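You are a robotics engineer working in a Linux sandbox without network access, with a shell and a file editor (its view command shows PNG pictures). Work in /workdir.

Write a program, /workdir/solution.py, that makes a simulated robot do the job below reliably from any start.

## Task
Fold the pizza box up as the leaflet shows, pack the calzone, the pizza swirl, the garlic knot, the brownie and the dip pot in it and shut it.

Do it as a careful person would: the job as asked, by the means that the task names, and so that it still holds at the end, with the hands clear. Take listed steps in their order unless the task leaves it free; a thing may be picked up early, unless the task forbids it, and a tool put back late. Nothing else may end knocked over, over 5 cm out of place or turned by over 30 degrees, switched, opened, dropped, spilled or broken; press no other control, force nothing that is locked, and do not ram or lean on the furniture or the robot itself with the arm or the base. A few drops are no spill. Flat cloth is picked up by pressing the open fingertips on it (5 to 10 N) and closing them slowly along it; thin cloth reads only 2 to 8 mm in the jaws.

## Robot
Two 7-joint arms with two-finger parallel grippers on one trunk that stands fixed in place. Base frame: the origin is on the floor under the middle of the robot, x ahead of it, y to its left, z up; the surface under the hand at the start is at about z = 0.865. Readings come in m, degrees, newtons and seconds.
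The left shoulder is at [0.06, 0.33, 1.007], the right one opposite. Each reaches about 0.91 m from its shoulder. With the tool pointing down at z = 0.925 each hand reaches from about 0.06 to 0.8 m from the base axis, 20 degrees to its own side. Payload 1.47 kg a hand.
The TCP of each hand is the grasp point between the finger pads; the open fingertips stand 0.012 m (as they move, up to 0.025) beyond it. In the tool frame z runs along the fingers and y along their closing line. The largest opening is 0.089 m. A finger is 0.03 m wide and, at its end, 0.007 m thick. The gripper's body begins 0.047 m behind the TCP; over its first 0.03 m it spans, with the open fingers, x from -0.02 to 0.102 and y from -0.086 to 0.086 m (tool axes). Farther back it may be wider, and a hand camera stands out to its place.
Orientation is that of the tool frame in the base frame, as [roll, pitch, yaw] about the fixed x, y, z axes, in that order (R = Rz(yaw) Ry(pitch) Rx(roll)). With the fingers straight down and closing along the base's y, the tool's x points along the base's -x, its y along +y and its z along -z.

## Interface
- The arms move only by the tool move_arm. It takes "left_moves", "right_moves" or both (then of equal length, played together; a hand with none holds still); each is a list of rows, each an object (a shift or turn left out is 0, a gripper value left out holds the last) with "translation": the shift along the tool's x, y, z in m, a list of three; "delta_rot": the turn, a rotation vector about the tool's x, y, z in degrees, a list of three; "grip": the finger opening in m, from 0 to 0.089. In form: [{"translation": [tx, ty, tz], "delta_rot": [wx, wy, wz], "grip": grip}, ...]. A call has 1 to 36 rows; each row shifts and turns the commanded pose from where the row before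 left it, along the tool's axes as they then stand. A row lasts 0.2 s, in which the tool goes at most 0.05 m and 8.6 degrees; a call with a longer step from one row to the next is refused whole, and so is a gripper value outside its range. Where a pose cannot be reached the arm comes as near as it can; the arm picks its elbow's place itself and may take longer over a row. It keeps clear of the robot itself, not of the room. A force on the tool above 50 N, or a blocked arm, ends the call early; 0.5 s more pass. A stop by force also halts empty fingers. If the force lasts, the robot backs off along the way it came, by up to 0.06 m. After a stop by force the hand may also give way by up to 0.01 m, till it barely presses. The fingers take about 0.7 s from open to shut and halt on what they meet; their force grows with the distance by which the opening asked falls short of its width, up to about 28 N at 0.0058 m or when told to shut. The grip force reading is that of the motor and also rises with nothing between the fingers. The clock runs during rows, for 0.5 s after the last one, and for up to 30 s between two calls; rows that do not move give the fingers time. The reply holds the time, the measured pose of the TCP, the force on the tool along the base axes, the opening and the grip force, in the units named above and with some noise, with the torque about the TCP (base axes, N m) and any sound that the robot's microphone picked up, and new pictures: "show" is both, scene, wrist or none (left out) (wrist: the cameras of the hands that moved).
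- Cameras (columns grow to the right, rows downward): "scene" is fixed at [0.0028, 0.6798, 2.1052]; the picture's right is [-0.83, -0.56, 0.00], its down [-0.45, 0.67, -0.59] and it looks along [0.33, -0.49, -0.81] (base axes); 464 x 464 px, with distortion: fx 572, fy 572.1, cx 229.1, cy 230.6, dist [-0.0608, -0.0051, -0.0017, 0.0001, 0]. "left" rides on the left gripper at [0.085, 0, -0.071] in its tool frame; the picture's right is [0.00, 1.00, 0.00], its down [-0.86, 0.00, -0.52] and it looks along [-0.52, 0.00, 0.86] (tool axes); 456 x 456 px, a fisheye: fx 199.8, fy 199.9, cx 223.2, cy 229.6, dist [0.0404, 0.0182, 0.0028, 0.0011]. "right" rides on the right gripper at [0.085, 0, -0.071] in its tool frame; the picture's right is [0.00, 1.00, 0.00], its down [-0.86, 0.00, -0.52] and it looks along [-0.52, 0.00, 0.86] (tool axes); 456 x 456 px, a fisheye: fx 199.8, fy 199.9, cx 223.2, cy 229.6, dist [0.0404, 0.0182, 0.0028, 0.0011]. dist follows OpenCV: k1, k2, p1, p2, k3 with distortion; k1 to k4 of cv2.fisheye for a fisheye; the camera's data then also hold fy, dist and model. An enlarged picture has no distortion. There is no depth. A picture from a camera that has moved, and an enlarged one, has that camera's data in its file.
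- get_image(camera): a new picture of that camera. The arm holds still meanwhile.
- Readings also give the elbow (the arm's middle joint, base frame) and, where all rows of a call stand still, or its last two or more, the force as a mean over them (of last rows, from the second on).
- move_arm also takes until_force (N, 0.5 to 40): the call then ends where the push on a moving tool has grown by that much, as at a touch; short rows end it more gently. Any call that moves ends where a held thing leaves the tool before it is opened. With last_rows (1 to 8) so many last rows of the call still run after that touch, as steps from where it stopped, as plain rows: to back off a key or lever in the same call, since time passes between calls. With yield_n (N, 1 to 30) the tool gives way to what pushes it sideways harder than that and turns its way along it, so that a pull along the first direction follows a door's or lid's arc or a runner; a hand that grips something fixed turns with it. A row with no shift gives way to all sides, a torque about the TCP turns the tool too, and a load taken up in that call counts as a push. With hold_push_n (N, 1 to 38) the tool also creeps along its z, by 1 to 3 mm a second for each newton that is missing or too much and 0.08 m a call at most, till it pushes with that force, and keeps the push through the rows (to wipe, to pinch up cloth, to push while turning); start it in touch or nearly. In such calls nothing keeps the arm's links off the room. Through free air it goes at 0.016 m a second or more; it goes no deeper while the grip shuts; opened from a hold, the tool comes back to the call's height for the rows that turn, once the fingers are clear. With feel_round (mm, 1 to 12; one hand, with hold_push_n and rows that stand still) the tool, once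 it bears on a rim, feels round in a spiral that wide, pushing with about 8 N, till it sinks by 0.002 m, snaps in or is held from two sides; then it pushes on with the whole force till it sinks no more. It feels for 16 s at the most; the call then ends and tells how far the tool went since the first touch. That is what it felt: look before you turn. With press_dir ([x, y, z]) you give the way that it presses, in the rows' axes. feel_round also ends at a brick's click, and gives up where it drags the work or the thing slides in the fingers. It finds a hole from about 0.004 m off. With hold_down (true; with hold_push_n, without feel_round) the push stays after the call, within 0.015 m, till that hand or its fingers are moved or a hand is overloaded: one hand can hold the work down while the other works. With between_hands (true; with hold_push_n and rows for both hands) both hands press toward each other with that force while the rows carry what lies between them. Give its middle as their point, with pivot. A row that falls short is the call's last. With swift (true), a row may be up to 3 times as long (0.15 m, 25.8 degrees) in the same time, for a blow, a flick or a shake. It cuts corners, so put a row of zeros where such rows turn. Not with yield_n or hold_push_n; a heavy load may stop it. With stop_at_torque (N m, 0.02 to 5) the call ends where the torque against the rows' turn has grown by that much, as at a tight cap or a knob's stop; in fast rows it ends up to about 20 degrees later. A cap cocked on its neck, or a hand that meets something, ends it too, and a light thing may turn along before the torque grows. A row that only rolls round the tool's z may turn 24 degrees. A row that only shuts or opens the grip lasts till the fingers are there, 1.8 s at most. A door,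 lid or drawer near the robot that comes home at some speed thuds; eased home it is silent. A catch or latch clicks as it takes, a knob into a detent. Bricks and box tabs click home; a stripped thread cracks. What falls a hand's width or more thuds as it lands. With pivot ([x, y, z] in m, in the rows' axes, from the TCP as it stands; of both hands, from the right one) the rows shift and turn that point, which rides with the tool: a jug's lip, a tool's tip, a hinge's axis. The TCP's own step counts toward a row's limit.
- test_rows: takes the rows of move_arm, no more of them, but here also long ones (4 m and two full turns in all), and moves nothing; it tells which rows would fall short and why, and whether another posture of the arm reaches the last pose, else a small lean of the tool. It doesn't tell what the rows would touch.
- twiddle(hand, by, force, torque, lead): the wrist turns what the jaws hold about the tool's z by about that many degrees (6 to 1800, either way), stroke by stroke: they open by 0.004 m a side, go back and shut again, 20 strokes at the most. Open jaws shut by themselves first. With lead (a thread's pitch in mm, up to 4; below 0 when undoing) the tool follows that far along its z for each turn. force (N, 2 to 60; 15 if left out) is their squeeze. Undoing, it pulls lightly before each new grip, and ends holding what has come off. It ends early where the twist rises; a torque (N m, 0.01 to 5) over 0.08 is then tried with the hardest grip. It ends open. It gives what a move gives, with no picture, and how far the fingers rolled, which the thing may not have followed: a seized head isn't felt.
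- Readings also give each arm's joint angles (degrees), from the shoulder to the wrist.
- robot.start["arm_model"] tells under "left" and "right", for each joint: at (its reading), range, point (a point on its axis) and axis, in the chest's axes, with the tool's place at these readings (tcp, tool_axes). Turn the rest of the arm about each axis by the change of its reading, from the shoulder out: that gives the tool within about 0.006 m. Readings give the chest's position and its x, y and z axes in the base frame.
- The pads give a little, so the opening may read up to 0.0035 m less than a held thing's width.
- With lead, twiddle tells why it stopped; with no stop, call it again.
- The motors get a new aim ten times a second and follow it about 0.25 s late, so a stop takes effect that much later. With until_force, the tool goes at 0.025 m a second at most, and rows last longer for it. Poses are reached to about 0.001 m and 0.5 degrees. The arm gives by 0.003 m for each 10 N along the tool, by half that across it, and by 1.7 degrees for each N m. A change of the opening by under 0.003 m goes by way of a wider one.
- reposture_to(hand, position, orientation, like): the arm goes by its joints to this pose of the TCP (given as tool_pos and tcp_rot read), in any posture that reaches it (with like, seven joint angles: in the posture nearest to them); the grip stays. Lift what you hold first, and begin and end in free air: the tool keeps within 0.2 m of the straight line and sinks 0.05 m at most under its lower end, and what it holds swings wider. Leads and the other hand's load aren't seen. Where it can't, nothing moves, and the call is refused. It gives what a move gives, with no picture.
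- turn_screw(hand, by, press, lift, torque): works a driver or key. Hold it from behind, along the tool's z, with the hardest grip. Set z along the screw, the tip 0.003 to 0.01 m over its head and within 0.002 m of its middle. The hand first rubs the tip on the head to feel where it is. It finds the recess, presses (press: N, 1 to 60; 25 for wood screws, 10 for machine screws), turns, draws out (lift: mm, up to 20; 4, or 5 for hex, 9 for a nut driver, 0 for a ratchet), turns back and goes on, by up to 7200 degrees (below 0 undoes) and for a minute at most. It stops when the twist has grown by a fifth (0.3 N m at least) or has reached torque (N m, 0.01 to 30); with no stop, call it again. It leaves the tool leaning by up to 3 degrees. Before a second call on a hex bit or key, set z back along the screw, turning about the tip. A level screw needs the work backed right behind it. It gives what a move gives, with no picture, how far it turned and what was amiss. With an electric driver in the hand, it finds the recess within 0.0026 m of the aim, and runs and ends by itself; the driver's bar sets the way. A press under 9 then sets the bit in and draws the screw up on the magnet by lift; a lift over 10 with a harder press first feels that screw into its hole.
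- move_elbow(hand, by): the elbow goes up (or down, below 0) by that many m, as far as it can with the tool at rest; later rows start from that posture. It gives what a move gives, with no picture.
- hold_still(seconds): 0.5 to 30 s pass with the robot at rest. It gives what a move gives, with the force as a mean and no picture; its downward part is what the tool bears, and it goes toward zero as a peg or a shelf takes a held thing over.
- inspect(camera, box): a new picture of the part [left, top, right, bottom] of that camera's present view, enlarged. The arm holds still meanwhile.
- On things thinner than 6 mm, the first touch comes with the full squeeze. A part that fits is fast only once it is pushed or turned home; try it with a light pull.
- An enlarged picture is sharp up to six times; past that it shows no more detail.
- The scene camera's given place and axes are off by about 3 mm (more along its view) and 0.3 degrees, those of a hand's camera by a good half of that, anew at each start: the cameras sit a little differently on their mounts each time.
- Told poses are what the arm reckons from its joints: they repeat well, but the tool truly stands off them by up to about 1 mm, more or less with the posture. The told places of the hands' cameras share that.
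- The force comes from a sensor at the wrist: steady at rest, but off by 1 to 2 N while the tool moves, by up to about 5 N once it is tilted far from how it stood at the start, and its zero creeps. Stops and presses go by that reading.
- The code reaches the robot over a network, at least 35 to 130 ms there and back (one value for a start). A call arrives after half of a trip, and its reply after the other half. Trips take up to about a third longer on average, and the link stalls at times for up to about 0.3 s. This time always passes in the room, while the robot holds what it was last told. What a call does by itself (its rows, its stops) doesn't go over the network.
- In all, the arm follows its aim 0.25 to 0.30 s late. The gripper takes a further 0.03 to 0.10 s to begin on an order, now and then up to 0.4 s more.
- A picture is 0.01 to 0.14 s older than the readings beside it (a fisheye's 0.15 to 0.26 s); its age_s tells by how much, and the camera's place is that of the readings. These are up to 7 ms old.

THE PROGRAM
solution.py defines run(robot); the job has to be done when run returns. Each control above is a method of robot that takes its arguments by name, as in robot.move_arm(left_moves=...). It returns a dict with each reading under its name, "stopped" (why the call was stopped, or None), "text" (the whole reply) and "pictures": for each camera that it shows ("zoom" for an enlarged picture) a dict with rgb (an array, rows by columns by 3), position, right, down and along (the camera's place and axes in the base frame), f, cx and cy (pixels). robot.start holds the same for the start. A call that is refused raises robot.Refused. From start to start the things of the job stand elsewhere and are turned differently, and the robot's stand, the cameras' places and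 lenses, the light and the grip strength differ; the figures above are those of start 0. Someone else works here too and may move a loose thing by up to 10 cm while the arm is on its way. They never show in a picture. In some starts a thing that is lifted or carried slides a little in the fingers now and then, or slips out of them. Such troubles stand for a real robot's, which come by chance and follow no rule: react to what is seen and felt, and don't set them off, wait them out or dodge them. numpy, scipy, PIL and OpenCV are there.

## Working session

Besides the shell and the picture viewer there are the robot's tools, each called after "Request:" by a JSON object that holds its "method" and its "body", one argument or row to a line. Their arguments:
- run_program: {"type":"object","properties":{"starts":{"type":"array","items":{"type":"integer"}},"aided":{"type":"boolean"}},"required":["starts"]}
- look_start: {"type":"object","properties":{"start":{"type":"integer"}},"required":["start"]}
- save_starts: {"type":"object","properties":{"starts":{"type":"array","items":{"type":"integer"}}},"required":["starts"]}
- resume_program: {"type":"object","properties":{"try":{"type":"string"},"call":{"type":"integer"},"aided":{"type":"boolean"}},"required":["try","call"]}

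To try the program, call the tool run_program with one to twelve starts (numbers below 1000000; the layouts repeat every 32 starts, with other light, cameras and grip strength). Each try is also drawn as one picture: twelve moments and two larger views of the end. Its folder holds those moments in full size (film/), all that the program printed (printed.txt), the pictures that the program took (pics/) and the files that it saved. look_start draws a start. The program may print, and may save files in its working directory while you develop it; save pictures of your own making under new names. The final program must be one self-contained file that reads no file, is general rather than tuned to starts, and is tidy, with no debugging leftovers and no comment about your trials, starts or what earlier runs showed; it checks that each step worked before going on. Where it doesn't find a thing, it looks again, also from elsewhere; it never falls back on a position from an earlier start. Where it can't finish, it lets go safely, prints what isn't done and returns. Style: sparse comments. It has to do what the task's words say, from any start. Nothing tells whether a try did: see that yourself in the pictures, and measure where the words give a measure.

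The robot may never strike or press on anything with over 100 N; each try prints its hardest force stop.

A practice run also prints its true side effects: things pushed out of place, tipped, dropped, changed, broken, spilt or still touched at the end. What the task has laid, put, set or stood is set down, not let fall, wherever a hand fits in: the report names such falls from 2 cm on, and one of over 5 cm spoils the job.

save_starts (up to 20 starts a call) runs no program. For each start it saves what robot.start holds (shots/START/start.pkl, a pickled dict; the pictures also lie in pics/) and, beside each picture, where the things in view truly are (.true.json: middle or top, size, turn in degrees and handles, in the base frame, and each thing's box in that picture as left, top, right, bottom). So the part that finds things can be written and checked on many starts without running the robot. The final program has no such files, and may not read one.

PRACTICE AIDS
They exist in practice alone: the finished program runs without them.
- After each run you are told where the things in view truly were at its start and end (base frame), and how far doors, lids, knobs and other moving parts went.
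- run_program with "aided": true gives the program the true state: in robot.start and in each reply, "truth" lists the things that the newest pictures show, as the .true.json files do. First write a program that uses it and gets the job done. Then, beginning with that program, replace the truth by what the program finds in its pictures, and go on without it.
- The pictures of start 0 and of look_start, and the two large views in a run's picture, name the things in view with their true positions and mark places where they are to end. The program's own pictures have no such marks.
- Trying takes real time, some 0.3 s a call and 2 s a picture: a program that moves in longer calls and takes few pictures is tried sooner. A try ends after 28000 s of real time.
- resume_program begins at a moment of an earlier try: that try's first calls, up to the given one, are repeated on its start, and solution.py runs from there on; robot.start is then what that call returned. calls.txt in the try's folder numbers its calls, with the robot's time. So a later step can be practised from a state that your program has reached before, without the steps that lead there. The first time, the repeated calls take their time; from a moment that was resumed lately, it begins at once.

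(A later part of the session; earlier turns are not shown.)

View /tmp/packed.png

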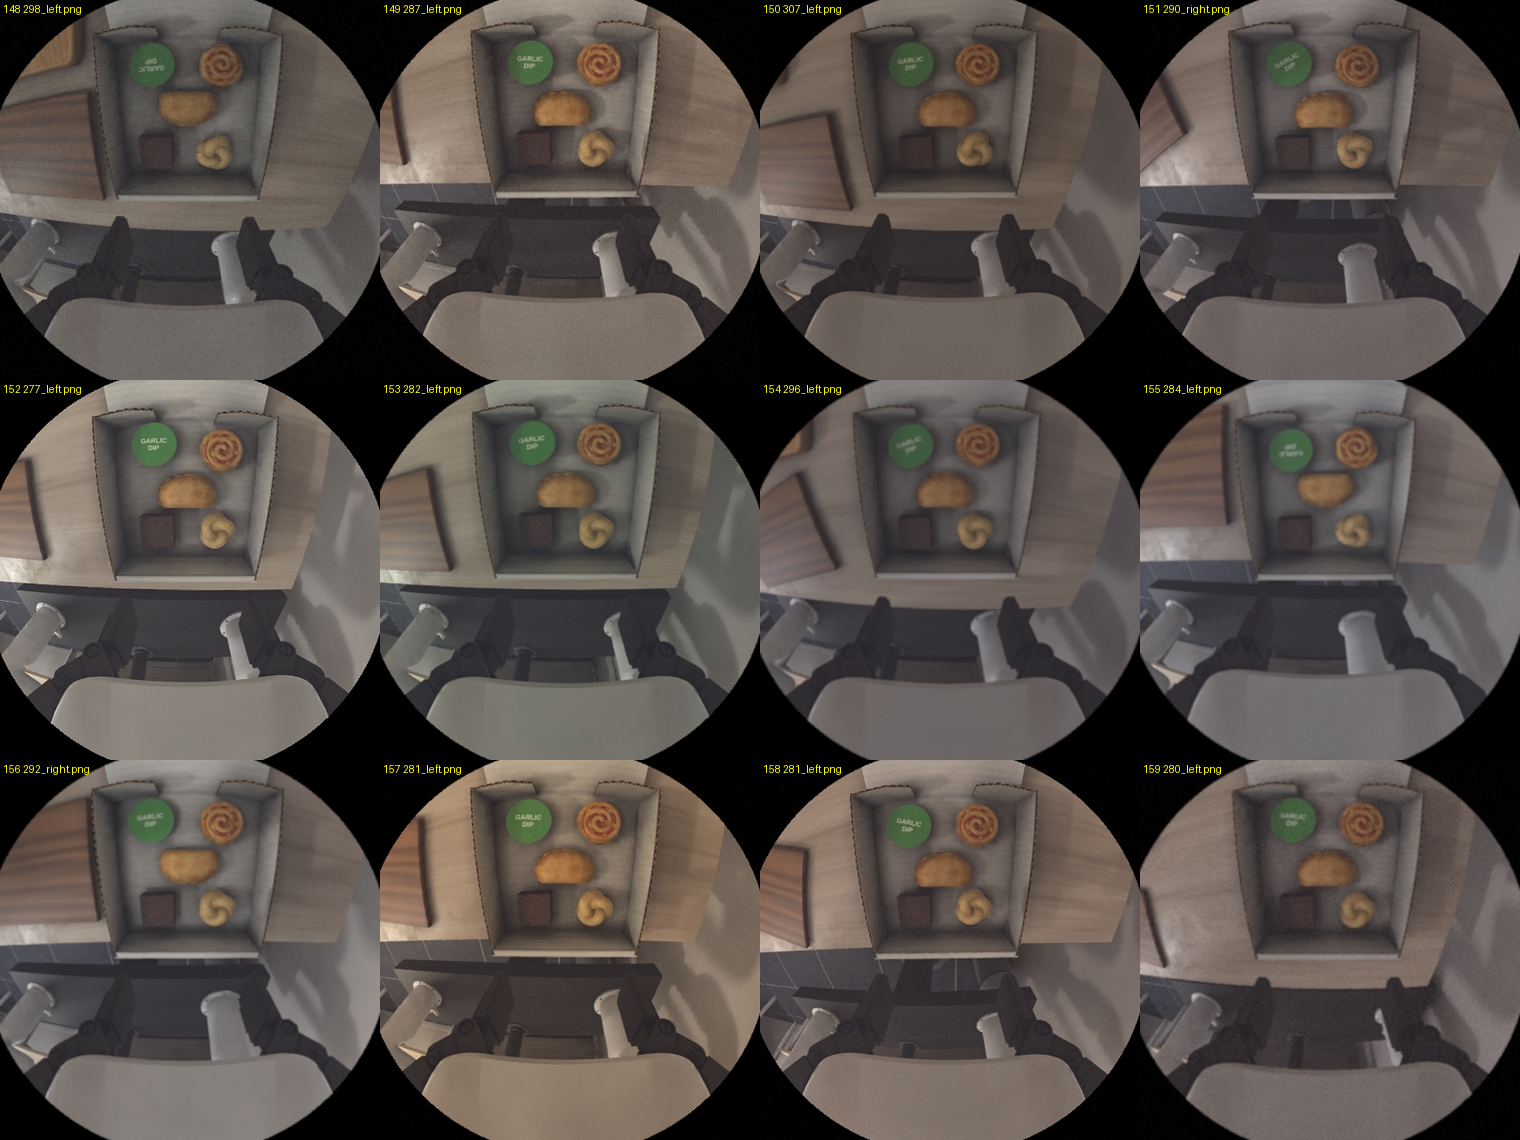

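```bash
cd /workdir && ls runs/073_start148/film; ls -d runs/*start20 runs/*start52 runs/*start84 runs/*start116 2>/dev/null; for d in runs/*start20 runs/*start52; do echo $d; head -c 400 $d/printed.txt; done; python3 tools/mont.py /tmp/m.png 3 456 runs/073_start148/pics/006_left.png runs/073_start148/pics/007_right.png $(ls runs/073_start148/film/* | sed -n 1p) runs/073_start148/pics/020_left.png runs/073_start148/pics/021_right.png $(ls runs/073_start148/film/* | sed -n 2p); cat src/d_arms.py
```

```text
00_0s.png
01_34s.png
02_68s.png
03_97s.png
04_137s.png
05_173s.png
06_208s.png
07_271s.png
08_342s.png
09_428s.png
10_531s.png
11_649s.png
runs/042_start20
runs/043_start20
runs/045_start20
runs/067_start116
runs/042_start20
runs/043_start20
runs/045_start20
runs/*start52

# ---------------------------------------------------------------- the arms

NARROW_SIDE = (-15.2, 0, 0)
REACH = 628


def attitude(yaw, lean_x, lean_y):
    """The fingers down and turned by yaw, with the hand's body then leaning toward x and y."""
    return Rotation.from_rotvec(np.radians([-lean_y, lean_x, 0])).as_matrix() @ rot(Z, yaw) @ np.diag([-1., 1, -1])


def attitude_of(R, hand):
    up = -R[:, 2]
    lean = unit(up[:2]) * np.degrees(np.arccos(np.clip(up[2], -1, 1)))
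    level = R @ np.diag([-1., 1, -1])
    level = (attitude(0, *lean) @ np.diag([-1., 1, -1])).T @ level
    yaw, lowest = np.degrees(np.arctan2(level[1, 0], level[0, 0])), -35 if hand == LEFT else -335
    return vec((yaw - lowest) % 360 + lowest, *lean)


def shoulder(hand):
    return vec(60, 330 * hand, 1007)


def stretch(hand, tcp, R):
    """The way from the shoulder to the wrist."""
    back = tcp - 247 * R[:, 2] - shoulder(hand)
    return back - 76 * unit(back - (back @ R[:, 2]) * R[:, 2])


def elbow_rise(way):
    """How steeply the upper arm stands while the elbow is straight above that way."""
    length = np.linalg.norm(way)
    return np.degrees(np.arccos(np.clip((length ** 2 - 34700) / (595 * length), -1, 1)) + np.arcsin(way[2] / length))


def elbow_side(way):
    """How far to the right of its shoulder the elbow's housing reaches."""
    return unit(way[:2]) @ (71, -298 * cos(elbow_rise(way))) + 40


Aim = namedtuple('Aim', 'tcp att gap rows')


def eased(hand, point, att, spot, elbow_room):
    """The attitude with as much more lean as the arm's reach and the room for its elbow call for."""
    att, home = vec(*att), vec(0, *unit((shoulder(hand) - point)[:2]))
    for _ in range(36):
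        R = attitude(*att)
        way = stretch(hand, point - R @ spot, R)
        if np.linalg.norm(way) > REACH:
            att += home
        elif hand == RIGHT and elbow_side(way) > elbow_room and way[1] > 0 and att[1] < 24:
            att[1] += 1
        else:
            break
    return att


class At:
    """A waypoint in the box frame for a spot of the fingertips (off, in tool axes from their middle).

    The fingertips' lowest corner stays at or above floor. A rigid waypoint keeps its attitude
    however awkward that is for the arm.
    """

    def __init__(self, point, att, gap=0, off=(0, 0, 0), rows=1, floor=-np.inf, rigid=False):
        self.point, self.att, self.gap, self.off = vec(*point), vec(*att), gap, vec(*off)
        self.rows, self.floor, self.rigid = rows, floor, rigid

    def resolve(self, hand, frame, elbow_room=np.inf):
        point, spot = to_world(frame, self.point), fingertip(self.gap) * Z + self.off
        att = vec(self.att[0] + frame[2], *(rot(Z, frame[2]) @ vec(*self.att[1:], 0))[:2])
        if not self.rigid:
            att = eased(hand, point, att, spot, elbow_room)
        R = attitude(*att)
        lowest = (point - R @ self.off)[2] - 15.2 * abs(R[2, 0]) - (self.gap / 2 + 6.5) * abs(R[2, 1])
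        return Aim(point - R @ spot + Z * max(0, TABLE + self.floor - lowest), att, self.gap, self.rows)


class Arms:
    def __init__(self, robot):
        self.robot, self.now = robot, robot.start
        self.frame, self.elbow_room = vec(0, 0, 0), 115
        self.aims, self.passed, self.pressing, self.clicks = {}, {}, {}, 0
        for hand in ARM:
            self.settle(hand)

    def read(self, hand, what):
        return np.array(self.now[f'{ARM[hand]}_{what}'], float)

    def tool(self, hand):
        R = Rotation.from_euler('xyz', self.read(hand, 'tcp_rot'), degrees=True).as_matrix()
        return self.read(hand, 'tool_pos') * 1000, R

    def gap(self, hand):
        return float(self.read(hand, 'finger_gap')) * 1000

    def tip(self, hand, off=(0, 0, 0)):
        tcp, R = self.tool(hand)
        return to_local(self.frame, tcp + R @ (vec(0, 0, fingertip(self.gap(hand))) + off))

    def settle(self, hand):
        """Go on from where the hand really is."""
        tcp, R = self.tool(hand)
        self.aims[hand] = Aim(tcp, attitude_of(R, hand), None, 1)

    def rows(self, hand, way, step):
        last, rows = self.aims[hand], []
        tcp, R = last.tcp, attitude(*last.att)
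        for index, aim in enumerate(way):
            aim = aim.resolve(hand, self.frame, self.elbow_room) if isinstance(aim, At) else aim
            shift, turn = aim.tcp - last.tcp, aim.att - last.att
            n = max(aim.rows, int(np.ceil(max(np.linalg.norm(shift) / step, np.linalg.norm(turn) / 7.5) - 1e-6)))
            for share in np.arange(1, n + 1) / n:
                here = Aim(last.tcp + shift * share, last.att + turn * share, aim.gap, 1)
                R1 = attitude(*here.att)
                row = {'translation': (R.T @ (here.tcp - tcp) / 1000).tolist(),
                       'delta_rot': np.degrees(Rotation.from_matrix(R.T @ R1).as_rotvec()).tolist()}
                if aim.gap is not None:
                    row['grip'] = min(aim.gap / 1000, .089)
                rows.append((row, here, index))
                tcp, R = here.tcp, R1
            last = aim
        return rows

    def move(self, ways, step=45, **options):
        """Play waypoints for one hand or both. Returns why the robot stopped early, if it did."""
        for hand in ways:
            if hand in self.pressing:
                self.settle(hand)
                self.move({hand: [self.aims[hand]._replace(tcp=self.aims[hand].tcp - 30 * self.pressing.pop(hand), rows=2)]})
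                self.settle(hand)
            free = np.linalg.norm(self.read(hand, 'force')) < 1.5
            if free and np.linalg.norm(self.tool(hand)[0] - self.aims[hand].tcp) > 2:
                self.settle(hand)
        plans = {hand: self.rows(hand, way, step) for hand, way in ways.items()}
        count = max(map(len, plans.values()))
        for plan in plans.values():
            plan += [({}, *plan[-1][1:])] * (count - len(plan))
        for i in range(0, count, 36):
            moves = {f'{ARM[hand]}_moves': [row for row, _, _ in plan[i:i + 36]] for hand, plan in plans.items()}
            self.now = self.robot.move_arm(**moves, **options)
            for hand, plan in plans.items():
                self.aims[hand] = plan[i:i + 36][-1][1]
            self.clicks += self.now['text'].count('click')
            stopped = self.now['stopped']
            astray = 'out of reach' in self.now['text'] and any(
                np.linalg.norm(self.tool(hand)[0] - self.aims[hand].tcp) > 12 for hand in plans)
            if stopped or astray:
                row = re.search(r'in row (\d+)', stopped or '')
                for hand, plan in plans.items():
                    self.settle(hand)
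                    self.passed[hand] = plan[min(i + int(row[1]) - 1, count - 1) if row else i][2]
                if stopped and ('left the tool' in stopped or 'until_force' in options):
                    return stopped
                raise Failed(stopped or 'a pose was out of reach')
        return None

    def go(self, hand, *way, **options):
        return self.move({hand: way}, **options)

    def insist(self, hand, way, **options):
        """Go through the waypoints even where the robot stops because something slips in the fingers."""
        way = list(way)
        for _ in range(len(way) + 3):
            if not self.go(hand, *way, **options):
                return
            del way[:self.passed[hand]]

    def rise(self, hand, height):
        """The aim straight above the hand at which its fingertips are at least that high."""
        aim, spot = self.aims[hand], fingertip(self.gap(hand)) * Z
        tip = aim.tcp + attitude(*aim.att) @ spot
        tip[2] = max(tip[2] + 25 * (hand in self.pressing), TABLE + height)
        att = eased(hand, tip, aim.att, spot, self.elbow_room)
        return Aim(tip - attitude(*att) @ spot, att, None, 1)

    def holding(self, hand, waypoint):
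        """The aim for a waypoint, with the grip left as it is."""
        return waypoint.resolve(hand, self.frame, self.elbow_room)._replace(gap=None)

    def over(self, hand, point, height):
        """Up to height, across, and down to the waypoint."""
        above = At((*point.point[:2], max(point.point[2], height)), point.att, point.gap, point.off)
        return [self.rise(hand, height), above, point]

    def unwind(self, hand, slack=14):
        """Put the elbow back on top and the last joint in its range; left alone, the joints wind up."""
        joints, (tcp, R) = self.read(hand, 'joint angles'), self.tool(hand)
        yaw, *lean = attitude_of(R, hand)
        way = stretch(hand, tcp, R)
        swing = -hand * np.degrees(np.arctan2(way[1], way[0]))
        if abs(joints[2]) > slack or abs(swing - 180 + hand * yaw - joints[6]) > 120:
            turn = max(hand * yaw, 60)
            like = [swing, 80 - elbow_rise(way), 0, joints[3], 0, joints[5], swing - 180 + turn]
            angles = Rotation.from_matrix(attitude(hand * turn, *lean)).as_euler('xyz', degrees=True)
            with suppress(self.robot.Refused):
                self.now = self.robot.reposture_to(hand=ARM[hand], position=(tcp / 1000).tolist(),
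                                                   orientation=angles.tolist(), like=[float(a) for a in like])
            self.settle(hand)

    def close(self, hand, waypoint):
        """Close the fingers in one stroke, and wait till they have stopped seeking their place."""
        aim = waypoint.resolve(hand, self.frame, self.elbow_room)
        self.go(hand, aim._replace(gap=None), aim)
        gaps = [self.gap(hand)]
        while len(gaps) < 3 or len(gaps) < 9 and np.ptp(gaps[-3:]) > .5:
            self.wait(.5)
            gaps.append(self.gap(hand))

    def press(self, hand, force, bias=(0, 0)):
        """Bear down and keep the push; the slant toward the shoulder cancels the arm's sideways give."""
        tcp, R = self.tool(hand)
        way = .4 * vec(*unit((shoulder(hand) - tcp)[:2]), 0) - Z + rot(Z, self.frame[2]) @ vec(*bias, 0)
        self.now = self.robot.move_arm(**{f'{ARM[hand]}_moves': [{}] * 4}, hold_push_n=force, hold_down=True,
                                       press_dir=(R.T @ unit(way)).tolist())
        self.settle(hand)
        self.pressing[hand] = way

    def wait(self, seconds):
        self.now = self.robot.hold_still(seconds=seconds)
head: cannot open 'runs/*start52/printed.txt' for reading: No such file or directory
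```

View /tmp/m.png

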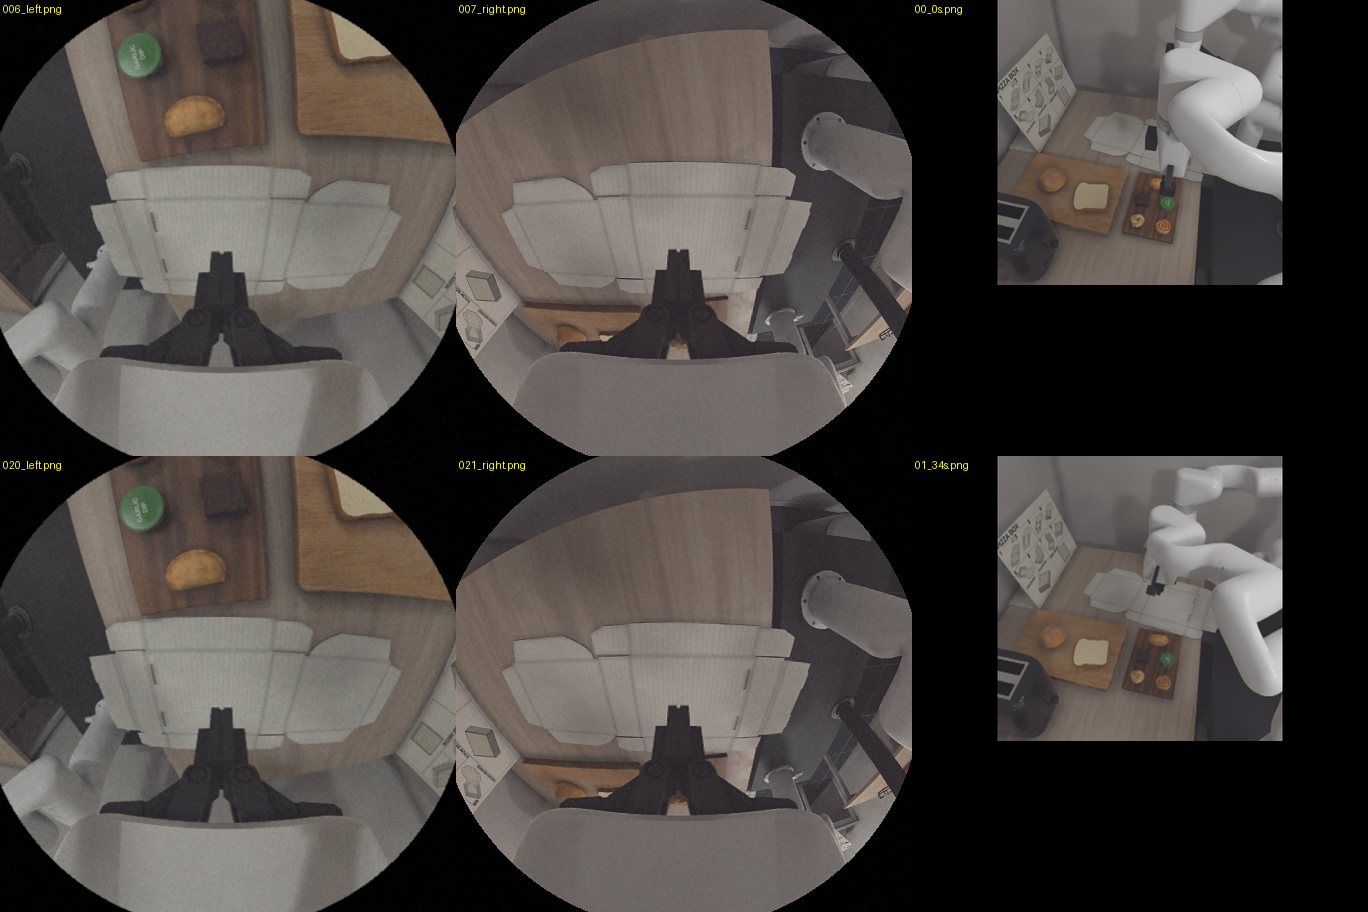

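Request:
{"method": "run_program", "body": {
  "starts": [160,161,162,163,164,165,166,167,168,169,170,171]
}}

```text
start 160: the program ran to its end; ended at 616 s after 287 calls; force stops 0; side effects: none; picture: runs/074_start160/film.png
truly, at the start (base frame, m): pizza box middle [0.454, -0.167, 0.866], turned -86.0 degrees; calzone middle [0.4, 0.377, 0.888], turned 11.0 degrees; pizza box inside top [0.456, -0.167, 0.868], turned -86.0 degrees; pizza swirl middle [0.459, 0.229, 0.886], turned -79.0 degrees; garlic knot middle [0.377, 0.221, 0.888], turned -79.0 degrees; brownie middle [0.368, 0.299, 0.887], turned -79.0 degrees; dip pot middle [0.45, 0.308, 0.888], turned -79.0 degrees; pizza box left front ear middle [0.329, -0.065, 0.866], turned to -0.0 degrees (shut 90.0, open 0.0); pizza box left side middle [0.446, -0.056, 0.866], turned to 0.0 degrees (shut 90.0, open 0.0); serving board middle [0.408, 0.303, 0.871], turned -83.0 degrees; pizza box front wall middle [0.339, -0.175, 0.866], turned to -0.0 degrees (shut 90.0, open 0.0); pizza box wall top middle [0.311, -0.177, 0.866], turned to -0.0 degrees (shut 90.0, open 0.0); pizza box inner wall middle [0.285, -0.179, 0.866], turned to -0.0 degrees (shut 90.0, open 0.0); pizza box left back ear middle [0.561, -0.048, 0.866], turned to 0.0 degrees (shut 90.0, open 0.0); pizza box back wall middle [0.57, -0.159, 0.866], turned to -0.0 degrees (shut 90.0, open 0.0); pizza box right front ear middle [0.345, -0.285, 0.866], turned to -0.0 degrees (shut 90.0, open 0.0)
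truly, at the end (base frame, m): pizza box left lid wing middle [0.438, -0.07, 0.892], turned to 94.4 degrees (shut 90.0, open 0.0); pizza box right side middle [0.43, -0.237, 0.891], turned to 91.2 degrees (shut 90.0, open 0.0); pizza box left side middle [0.434, -0.064, 0.891], turned to 90.0 degrees (shut 90.0, open 0.0); pizza box lid middle [0.439, -0.151, 0.911], turned to 94.6 degrees (shut 90.0, open 0.0); pizza box wall top middle [0.343, -0.149, 0.915], turned to 84.2 degrees (shut 90.0, open 0.0); pizza box back wall middle [0.524, -0.153, 0.891], turned to 87.5 degrees (shut 90.0, open 0.0); pizza box inner wall middle [0.347, -0.149, 0.892], turned to 94.9 degrees (shut 90.0, open 0.0); pizza box front wall middle [0.34, -0.149, 0.891], turned to 89.4 degrees (shut 90.0, open 0.0); slice of bread middle [0.645, 0.24, 0.893], turned -80.0 degrees; serving board middle [0.408, 0.303, 0.871], turned -83.0 degrees; wooden board middle [0.735, 0.22, 0.876], turned -2.0 degrees
truly, parts that move: pizza box left front ear turns from 90 (shut) to 0 (open) degrees: -0 at the start, -69.4 to 155.5 on the way, 89.6 at the end; pizza box left side turns from 90 (shut) to 0 (open) degrees: 0 at the start, 0 to 158 on the way, 90 at the end; pizza box front wall turns from 90 (shut) to 0 (open) degrees: -0 at the start, -0 to 90.5 on the way, 89.4 at the end; pizza box wall top turns from 90 (shut) to 0 (open) degrees: -0 at the start, -0 to 92.7 on the way, 84.2 at the end; pizza box inner wall turns from 90 (shut) to 0 (open) degrees: -0 at the start, -0 to 109.8 on the way, 94.9 at the end; pizza box left back ear turns from 90 (shut) to 0 (open) degrees: 0 at the start, -69.3 to 152.2 on the way, 89.4 at the end; pizza box back wall turns from 90 (shut) to 0 (open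) degrees: -0 at the start, -0.2 to 90.5 on the way, 87.5 at the end; pizza box right front ear turns from 90 (shut) to 0 (open) degrees: -0 at the start, -70.9 to 157.2 on the way, 89.6 at the end
The box is folded, packed and shut.

start 161: the program ran to its end; ended at 631 s after 284 calls; force stops 0; side effects: none; picture: runs/074_start161/film.png
truly, at the start (base frame, m): pizza box middle [0.497, -0.105, 0.866], turned -81.0 degrees; calzone middle [0.481, 0.266, 0.888], turned 0.0 degrees; pizza box inside top [0.498, -0.105, 0.868], turned -81.0 degrees; pizza swirl middle [0.511, 0.109, 0.886], turned -90.0 degrees; garlic knot middle [0.429, 0.117, 0.888], turned -90.0 degrees; brownie middle [0.435, 0.195, 0.887], turned -90.0 degrees; dip pot middle [0.517, 0.189, 0.888], turned -90.0 degrees; serving board middle [0.475, 0.192, 0.871], turned -94.0 degrees; slice of bread middle [0.695, 0.24, 0.893], turned -80.0 degrees; pizza box left front ear middle [0.364, -0.014, 0.866], turned to -0.0 degrees (shut 90.0, open 0.0); pizza box front wall middle [0.382, -0.123, 0.866], turned to -0.0 degrees (shut 90.0, open 0.0); pizza box wall top middle [0.355, -0.127, 0.866], turned to -0.0 degrees (shut 90.0, open 0.0); pizza box inner wall middle [0.329, -0.131, 0.866], turned to -0.0 degrees (shut 90.0, open 0.0); pizza box left side middle [0.48, 0.004, 0.866], turned to 0.0 degrees (shut 90.0, open 0.0); pizza box left back ear middle [0.594, 0.022, 0.866], turned to 0.0 degrees (shut 90.0, open 0.0); toaster browning dial middle [0.742, 0.42, 0.903], turned to 100.0 degrees (shut 0.0, open 250.0)
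truly, at the end (base frame, m): pizza box left lid wing middle [0.437, -0.068, 0.893], turned to 94.2 degrees (shut 90.0, open 0.0); pizza box right lid wing middle [0.434, -0.229, 0.893], turned to 95.4 degrees (shut 90.0, open 0.0); pizza box left side middle [0.433, -0.062, 0.891], turned to 90.4 degrees (shut 90.0, open 0.0); pizza box right side middle [0.429, -0.234, 0.891], turned to 91.4 degrees (shut 90.0, open 0.0); pizza box lid middle [0.438, -0.148, 0.912], turned to 94.3 degrees (shut 90.0, open 0.0); pizza box wall top middle [0.342, -0.147, 0.915], turned to 84.5 degrees (shut 90.0, open 0.0); pizza box back wall middle [0.524, -0.15, 0.891], turned to 87.5 degrees (shut 90.0, open 0.0); pizza box inner wall middle [0.346, -0.147, 0.892], turned to 94.6 degrees (shut 90.0, open 0.0); pizza box front wall middle [0.339, -0.147, 0.891], turned to 89.4 degrees (shut 90.0, open 0.0); serving board middle [0.475, 0.192, 0.871], turned -94.0 degrees; slice of bread middle [0.695, 0.24, 0.893], turned -80.0 degrees
truly, parts that move: pizza box left front ear turns from 90 (shut) to 0 (open) degrees: -0 at the start, -68.7 to 157.4 on the way, 89.6 at the end; pizza box front wall turns from 90 (shut) to 0 (open) degrees: -0 at the start, -0 to 90.4 on the way, 89.4 at the end; pizza box wall top turns from 90 (shut) to 0 (open) degrees: -0 at the start, -0 to 84.7 on the way, 84.5 at the end; pizza box inner wall turns from 90 (shut) to 0 (open) degrees: -0 at the start, -0 to 109.2 on the way, 94.6 at the end; pizza box left side turns from 90 (shut) to 0 (open) degrees: 0 at the start, 0 to 157.8 on the way, 90.4 at the end; pizza box left back ear turns from 90 (shut) to 0 (open) degrees: 0 at the start, -68.7 to 153.3 on the way, 89.4 at the end; toaster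 browning dial turns from 0 (shut) to 250 (open) degrees: 100 at the start, 100 to 100 on the way, 100 at the end; pizza box right side turns from 90 (shut) to 0 (open) degrees: 0 at the start, 0 to 158.5 on the way, 91.4 at the end
The box is folded, packed and shut.

start 162: the program ran to its end; ended at 610 s after 275 calls; force stops 0; side effects: none; picture: runs/074_start162/film.png
truly, at the start (base frame, m): pizza box middle [0.478, -0.191, 0.866], turned -77.0 degrees; calzone middle [0.353, 0.154, 0.888], turned 13.0 degrees; pizza box inside top [0.48, -0.191, 0.868], turned -77.0 degrees; pizza swirl middle [0.418, 0.008, 0.886], turned -77.0 degrees; garlic knot middle [0.337, -0.003, 0.888], turned -77.0 degrees; brownie middle [0.324, 0.074, 0.887], turned -77.0 degrees; dip pot middle [0.405, 0.087, 0.888], turned -77.0 degrees; pizza box wall top middle [0.339, -0.223, 0.867], turned to -0.0 degrees (shut 90.0, open 0.0); pizza box inner wall middle [0.312, -0.229, 0.867], turned to -0.0 degrees (shut 90.0, open 0.0); pizza box front wall middle [0.365, -0.217, 0.867], turned to 0.0 degrees (shut 90.0, open 0.0); pizza box left front ear middle [0.339, -0.11, 0.867], turned to -0.0 degrees (shut 90.0, open 0.0); pizza box right front ear middle [0.389, -0.325, 0.867], turned to 0.0 degrees (shut 90.0, open 0.0); pizza box left side middle [0.453, -0.083, 0.867], turned to 0.0 degrees (shut 90.0, open 0.0); pizza box right side middle [0.503, -0.299, 0.866], turned to 0.0 degrees (shut 90.0, open 0.0); serving board middle [0.364, 0.081, 0.871], turned -81.0 degrees; pizza box back wall middle [0.591, -0.165, 0.866], turned to 0.0 degrees (shut 90.0, open 0.0)
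truly, at the end (base frame, m): pizza box left lid wing middle [0.437, -0.099, 0.893], turned to 93.1 degrees (shut 90.0, open 0.0); pizza box right lid wing middle [0.435, -0.26, 0.893], turned to 94.9 degrees (shut 90.0, open 0.0); pizza box left side middle [0.432, -0.093, 0.891], turned to 89.9 degrees (shut 90.0, open 0.0); pizza box right side middle [0.43, -0.266, 0.891], turned to 90.4 degrees (shut 90.0, open 0.0); pizza box lid middle [0.438, -0.18, 0.912], turned to 94.1 degrees (shut 90.0, open 0.0); pizza box wall top middle [0.343, -0.179, 0.915], turned to 84.6 degrees (shut 90.0, open 0.0); pizza box back wall middle [0.524, -0.181, 0.891], turned to 87.5 degrees (shut 90.0, open 0.0); pizza box inner wall middle [0.347, -0.179, 0.892], turned to 94.6 degrees (shut 90.0, open 0.0); pizza box front wall middle [0.34, -0.178, 0.891], turned to 89.4 degrees (shut 90.0, open 0.0); serving board middle [0.364, 0.081, 0.871], turned -81.0 degrees; slice of bread middle [0.595, 0.14, 0.893], turned -80.0 degrees; wooden board middle [0.685, 0.12, 0.876], turned -2.0 degrees; bread roll middle [0.745, 0.11, 0.91]
truly, parts that move: pizza box wall top turns from 90 (shut) to 0 (open) degrees: -0 at the start, -0 to 91.4 on the way, 84.6 at the end; pizza box inner wall turns from 90 (shut) to 0 (open) degrees: -0 at the start, -0 to 109.4 on the way, 94.6 at the end; pizza box front wall turns from 90 (shut) to 0 (open) degrees: 0 at the start, 0 to 90.5 on the way, 89.4 at the end; pizza box left front ear turns from 90 (shut) to 0 (open) degrees: -0 at the start, -61.8 to 156.4 on the way, 89.6 at the end; pizza box right front ear turns from 90 (shut) to 0 (open) degrees: 0 at the start, -69.6 to 157.1 on the way, 89.6 at the end; pizza box left side turns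 from 90 (shut) to 0 (open) degrees: 0 at the start, 0 to 155.7 on the way, 89.9 at the end; pizza box right side turns from 90 (shut) to 0 (open) degrees: 0 at the start, 0 to 158 on the way, 90.4 at the end; pizza box back wall turns from 90 (shut) to 0 (open) degrees: 0 at the start, -0.2 to 90.5 on the way, 87.5 at the end
The box is folded, packed and shut.

start 163: the program ran to its end; ended at 682 s after 325 calls; force stops 0; side effects: none; picture: runs/074_start163/film.png
truly, at the start (base frame, m): pizza box middle [0.465, -0.267, 0.866], turned -82.0 degrees; calzone middle [0.435, 0.161, 0.888], turned -6.0 degrees; pizza box inside top [0.466, -0.267, 0.868], turned -82.0 degrees; pizza swirl middle [0.45, 0.003, 0.886], turned -96.0 degrees; garlic knot middle [0.37, 0.019, 0.888], turned -96.0 degrees; brownie middle [0.383, 0.096, 0.887], turned -96.0 degrees; dip pot middle [0.464, 0.082, 0.888], turned -96.0 degrees; serving board middle [0.422, 0.089, 0.871], turned -100.0 degrees; pizza box left front ear middle [0.333, -0.175, 0.866], turned to -0.0 degrees (shut 90.0, open 0.0); pizza box front wall middle [0.35, -0.284, 0.866], turned to -0.0 degrees (shut 90.0, open 0.0); pizza box wall top middle [0.323, -0.288, 0.866], turned to -0.0 degrees (shut 90.0, open 0.0); pizza box inner wall middle [0.296, -0.291, 0.866], turned to -0.0 degrees (shut 90.0, open 0.0); pizza box left side middle [0.449, -0.158, 0.866], turned to 0.0 degrees (shut 90.0, open 0.0); pizza box right front ear middle [0.364, -0.393, 0.866], turned to -0.0 degrees (shut 90.0, open 0.0); pizza box right side middle [0.481, -0.377, 0.866], turned to 0.0 degrees (shut 90.0, open 0.0); slice of bread middle [0.645, 0.14, 0.893], turned -80.0 degrees
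truly, at the end (base frame, m): pizza box right lid wing middle [0.437, -0.329, 0.893], turned to 94.1 degrees (shut 90.0, open 0.0); pizza box left lid wing middle [0.469, -0.171, 0.893], turned to 93.3 degrees (shut 90.0, open 0.0); pizza box right side middle [0.431, -0.334, 0.891], turned to 90.7 degrees (shut 90.0, open 0.0); pizza box left side middle [0.465, -0.165, 0.891], turned to 91.5 degrees (shut 90.0, open 0.0); pizza box lid middle [0.455, -0.251, 0.912], turned to 94.4 degrees (shut 90.0, open 0.0); pizza box wall top middle [0.361, -0.232, 0.915], turned to 84.4 degrees (shut 90.0, open 0.0); pizza box back wall middle [0.539, -0.268, 0.891], turned to 87.5 degrees (shut 90.0, open 0.0); pizza box inner wall middle [0.365, -0.233, 0.892], turned to 94.7 degrees (shut 90.0, open 0.0); pizza box lid flap middle [0.37, -0.233, 0.889], turned to 85.3 degrees (shut 90.0, open 0.0); pizza box front wall middle [0.358, -0.231, 0.891], turned to 89.4 degrees (shut 90.0, open 0.0); serving board middle [0.422, 0.089, 0.871], turned -100.0 degrees; slice of bread middle [0.645, 0.14, 0.893], turned -80.0 degrees; wooden board middle [0.735, 0.12, 0.876], turned -2.0 degrees; bread roll middle [0.795, 0.11, 0.91]
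truly, parts that move: pizza box left front ear turns from 90 (shut) to 0 (open) degrees: -0 at the start, -68.1 to 157.4 on the way, 89.6 at the end; pizza box front wall turns from 90 (shut) to 0 (open) degrees: -0 at the start, -0 to 90.5 on the way, 89.4 at the end; pizza box wall top turns from 90 (shut) to 0 (open) degrees: -0 at the start, -0 to 93.2 on the way, 84.4 at the end; pizza box inner wall turns from 90 (shut) to 0 (open) degrees: -0 at the start, -0 to 109.3 on the way, 94.7 at the end; pizza box left side turns from 90 (shut) to 0 (open) degrees: 0 at the start, 0 to 157.6 on the way, 91.5 at the end; pizza box right front ear turns from 90 (shut) to 0 (open) degrees: -0 at the start, -70.9 to 157.3 on the way, 89.6 at the end; pizza box right side turns from 90 (shut) to 0 (open) degrees: 0 at the start, 0 to 158.4 on the way, 90.7 at the end; pizza box left back ear turns from 90 (shut) to 0 (open) degrees: 0 at the start, -68.1 to 153.2 on the way, 89.5 at the end
The box is folded, packed and shut.

start 164: the program ran to its end; ended at 603 s after 282 calls; force stops 0; side effects: none; picture: runs/074_start164/film.png
truly, at the start (base frame, m): pizza box middle [0.513, -0.164, 0.866], turned -107.0 degrees; calzone middle [0.489, 0.097, 0.888], turned -174.0 degrees; pizza box inside top [0.514, -0.165, 0.868], turned -107.0 degrees; pizza swirl middle [0.442, 0.25, 0.886], turned 96.0 degrees; garlic knot middle [0.524, 0.25, 0.888], turned 96.0 degrees; brownie middle [0.527, 0.172, 0.887], turned 96.0 degrees; dip pot middle [0.445, 0.17, 0.888], turned 96.0 degrees; serving board middle [0.487, 0.171, 0.871], turned 92.0 degrees; pizza box wall top middle [0.376, -0.123, 0.866], turned to -0.0 degrees (shut 90.0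, open 0.0); pizza box inner wall middle [0.35, -0.115, 0.866], turned to -0.0 degrees (shut 90.0, open 0.0); pizza box front wall middle [0.402, -0.131, 0.866], turned to -0.0 degrees (shut 90.0, open 0.0); pizza box left front ear middle [0.432, -0.024, 0.866], turned to -0.0 degrees (shut 90.0, open 0.0); pizza box right front ear middle [0.368, -0.236, 0.866], turned to -0.0 degrees (shut 90.0, open 0.0); pizza box left side middle [0.545, -0.058, 0.866], turned to 0.0 degrees (shut 90.0, open 0.0); pizza box right side middle [0.48, -0.27, 0.866], turned to 0.0 degrees (shut 90.0, open 0.0); pizza box back wall middle [0.623, -0.198, 0.866], turned to -0.0 degrees (shut 90.0, open 0.0)
truly, at the end (base frame, m): pizza box right lid wing middle [0.438, -0.254, 0.893], turned to 93.1 degrees (shut 90.0, open 0.0); pizza box left lid wing middle [0.448, -0.092, 0.893], turned to 92.4 degrees (shut 90.0, open 0.0); pizza box right side middle [0.434, -0.258, 0.891], turned to 91.4 degrees (shut 90.0, open 0.0); pizza box left side middle [0.444, -0.086, 0.891], turned to 90.6 degrees (shut 90.0, open 0.0); pizza box lid middle [0.446, -0.173, 0.912], turned to 94.2 degrees (shut 90.0, open 0.0); pizza box wall top middle [0.35, -0.167, 0.915], turned to 84.4 degrees (shut 90.0, open 0.0); pizza box back wall middle [0.531, -0.178, 0.891], turned to 87.5 degrees (shut 90.0, open 0.0); pizza box lid flap middle [0.359, -0.168, 0.89], turned to 85.5 degrees (shut 90.0, open 0.0); pizza box inner wall middle [0.354, -0.167, 0.892], turned to 94.7 degrees (shut 90.0, open 0.0); pizza box front wall middle [0.347, -0.167, 0.891], turned to 89.4 degrees (shut 90.0, open 0.0); serving board middle [0.487, 0.171, 0.871], turned 92.0 degrees; slice of bread middle [0.695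, 0.14, 0.893], turned -80.0 degrees; wooden board middle [0.785, 0.12, 0.876], turned -2.0 degrees
truly, parts that move: pizza box wall top turns from 90 (shut) to 0 (open) degrees: -0 at the start, -0 to 85.8 on the way, 84.4 at the end; pizza box inner wall turns from 90 (shut) to 0 (open) degrees: -0 at the start, -0 to 109.1 on the way, 94.7 at the end; pizza box front wall turns from 90 (shut) to 0 (open) degrees: -0 at the start, -0 to 90.4 on the way, 89.4 at the end; pizza box left front ear turns from 90 (shut) to 0 (open) degrees: -0 at the start, -66.1 to 157.4 on the way, 89.6 at the end; pizza box right front ear turns from 90 (shut) to 0 (open) degrees: -0 at the start, -71 to 158.1 on the way, 89.6 at the end; pizza box left side turns from 90 (shut) to 0 (open) degrees: 0 at the start, 0 to 157 on the way, 90.6 at the end; pizza box right side turns from 90 (shut) to 0 (open) degrees: 0 at the start, 0 to 158.5 on the way, 91.4 at the end; pizza box back wall turns from 90 (shut) to 0 (open) degrees: -0 at the start, -0.2 to 90.5 on the way, 87.5 at the end
The box is folded, packed and shut.

start 165: the program ran to its end; ended at 601 s after 272 calls; force stops 0; side effects: none; picture: runs/074_start165/film.png
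truly, at the start (base frame, m): pizza box middle [0.434, -0.132, 0.866], turned -77.0 degrees; calzone middle [0.344, 0.267, 0.888], turned 5.0 degrees; pizza box inside top [0.436, -0.132, 0.868], turned -77.0 degrees; pizza swirl middle [0.387, 0.114, 0.886], turned -85.0 degrees; garlic knot middle [0.305, 0.115, 0.888], turned -85.0 degrees; brownie middle [0.304, 0.193, 0.887], turned -85.0 degrees; dip pot middle [0.386, 0.194, 0.888], turned -85.0 degrees; serving board middle [0.344, 0.193, 0.871], turned -89.0 degrees; pizza box left side middle [0.409, -0.025, 0.866], turned to 0.0 degrees (shut 90.0, open 0.0); pizza box left front ear middle [0.295, -0.052, 0.866], turned to -0.0 degrees (shut 90.0, open 0.0); pizza box front wall middle [0.322, -0.159, 0.866], turned to -0.0 degrees (shut 90.0, open 0.0); pizza box wall top middle [0.295, -0.165, 0.866], turned to -0.0 degrees (shut 90.0, open 0.0); pizza box inner wall middle [0.269, -0.171, 0.866], turned to 0.0 degrees (shut 90.0, open 0.0); pizza box left back ear middle [0.521, 0.001, 0.866], turned to 0.0 degrees (shut 90.0, open 0.0); pizza box back wall middle [0.547, -0.106, 0.866], turned to -0.0 degrees (shut 90.0, open 0.0); pizza box right side middle [0.46, -0.24, 0.866], turned to 0.0 degrees (shut 90.0, open 0.0)
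truly, at the end (base frame, m): pizza box left lid wing middle [0.471, -0.02, 0.893], turned to 93.3 degrees (shut 90.0, open 0.0); pizza box right lid wing middle [0.466, -0.182, 0.893], turned to 95.2 degrees (shut 90.0, open 0.0); pizza box left side middle [0.467, -0.015, 0.891], turned to 90.0 degrees (shut 90.0, open 0.0); pizza box right side middle [0.462, -0.188, 0.891], turned to 89.9 degrees (shut 90.0, open 0.0); pizza box lid middle [0.472, -0.101, 0.912], turned to 94.1 degrees (shut 90.0, open 0.0); pizza box wall top middle [0.376, -0.098, 0.915], turned to 84.0 degrees (shut 90.0, open 0.0); pizza box back wall middle [0.557, -0.104, 0.891], turned to 87.5 degrees (shut 90.0, open 0.0); pizza box lid flap middle [0.384, -0.099, 0.89], turned to 85.6 degrees (shut 90.0, open 0.0); pizza box inner wall middle [0.38, -0.099, 0.892], turned to 95.1 degrees (shut 90.0, open 0.0); pizza box front wall middle [0.373, -0.098, 0.891], turned to 89.4 degrees (shut 90.0, open 0.0); serving board middle [0.344, 0.193, 0.871], turned -89.0 degrees; slice of bread middle [0.595, 0.29, 0.893], turned -80.0 degrees; wooden board middle [0.685, 0.27, 0.876], turned -2.0 degrees; bread roll middle [0.745, 0.26, 0.91]
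truly, parts that move: pizza box left side turns from 90 (shut) to 0 (open) degrees: 0 at the start, 0 to 157.9 on the way, 90 at the end; pizza box left front ear turns from 90 (shut) to 0 (open) degrees: -0 at the start, -69.1 to 155.7 on the way, 89.6 at the end; pizza box front wall turns from 90 (shut) to 0 (open) degrees: -0 at the start, -0 to 90.5 on the way, 89.4 at the end; pizza box wall top turns from 90 (shut) to 0 (open) degrees: -0 at the start, -0 to 92.1 on the way, 84 at the end; pizza box inner wall turns from 90 (shut) to 0 (open) degrees: 0 at the start, 0 to 109.5 on the way, 95.1 at the end; pizza box left back ear turns from 90 (shut) to 0 (open) degrees: 0 at the start, -69.1 to 154 on the way, 89.4 at the end; pizza box back wall turns from 90 (shut) to 0 (open) degrees: -0 at the start, -0.2 to 90.5 on the way, 87.5 at the end; pizza box right side turns from 90 (shut) to 0 (open) degrees: 0 at the start, 0 to 158.6 on the way, 89.9 at the end
The box is folded, packed and shut.

start 166: the program ran to its end; ended at 865 s after 379 calls; force stops 0; side effects: none; picture: runs/074_start166/film.png
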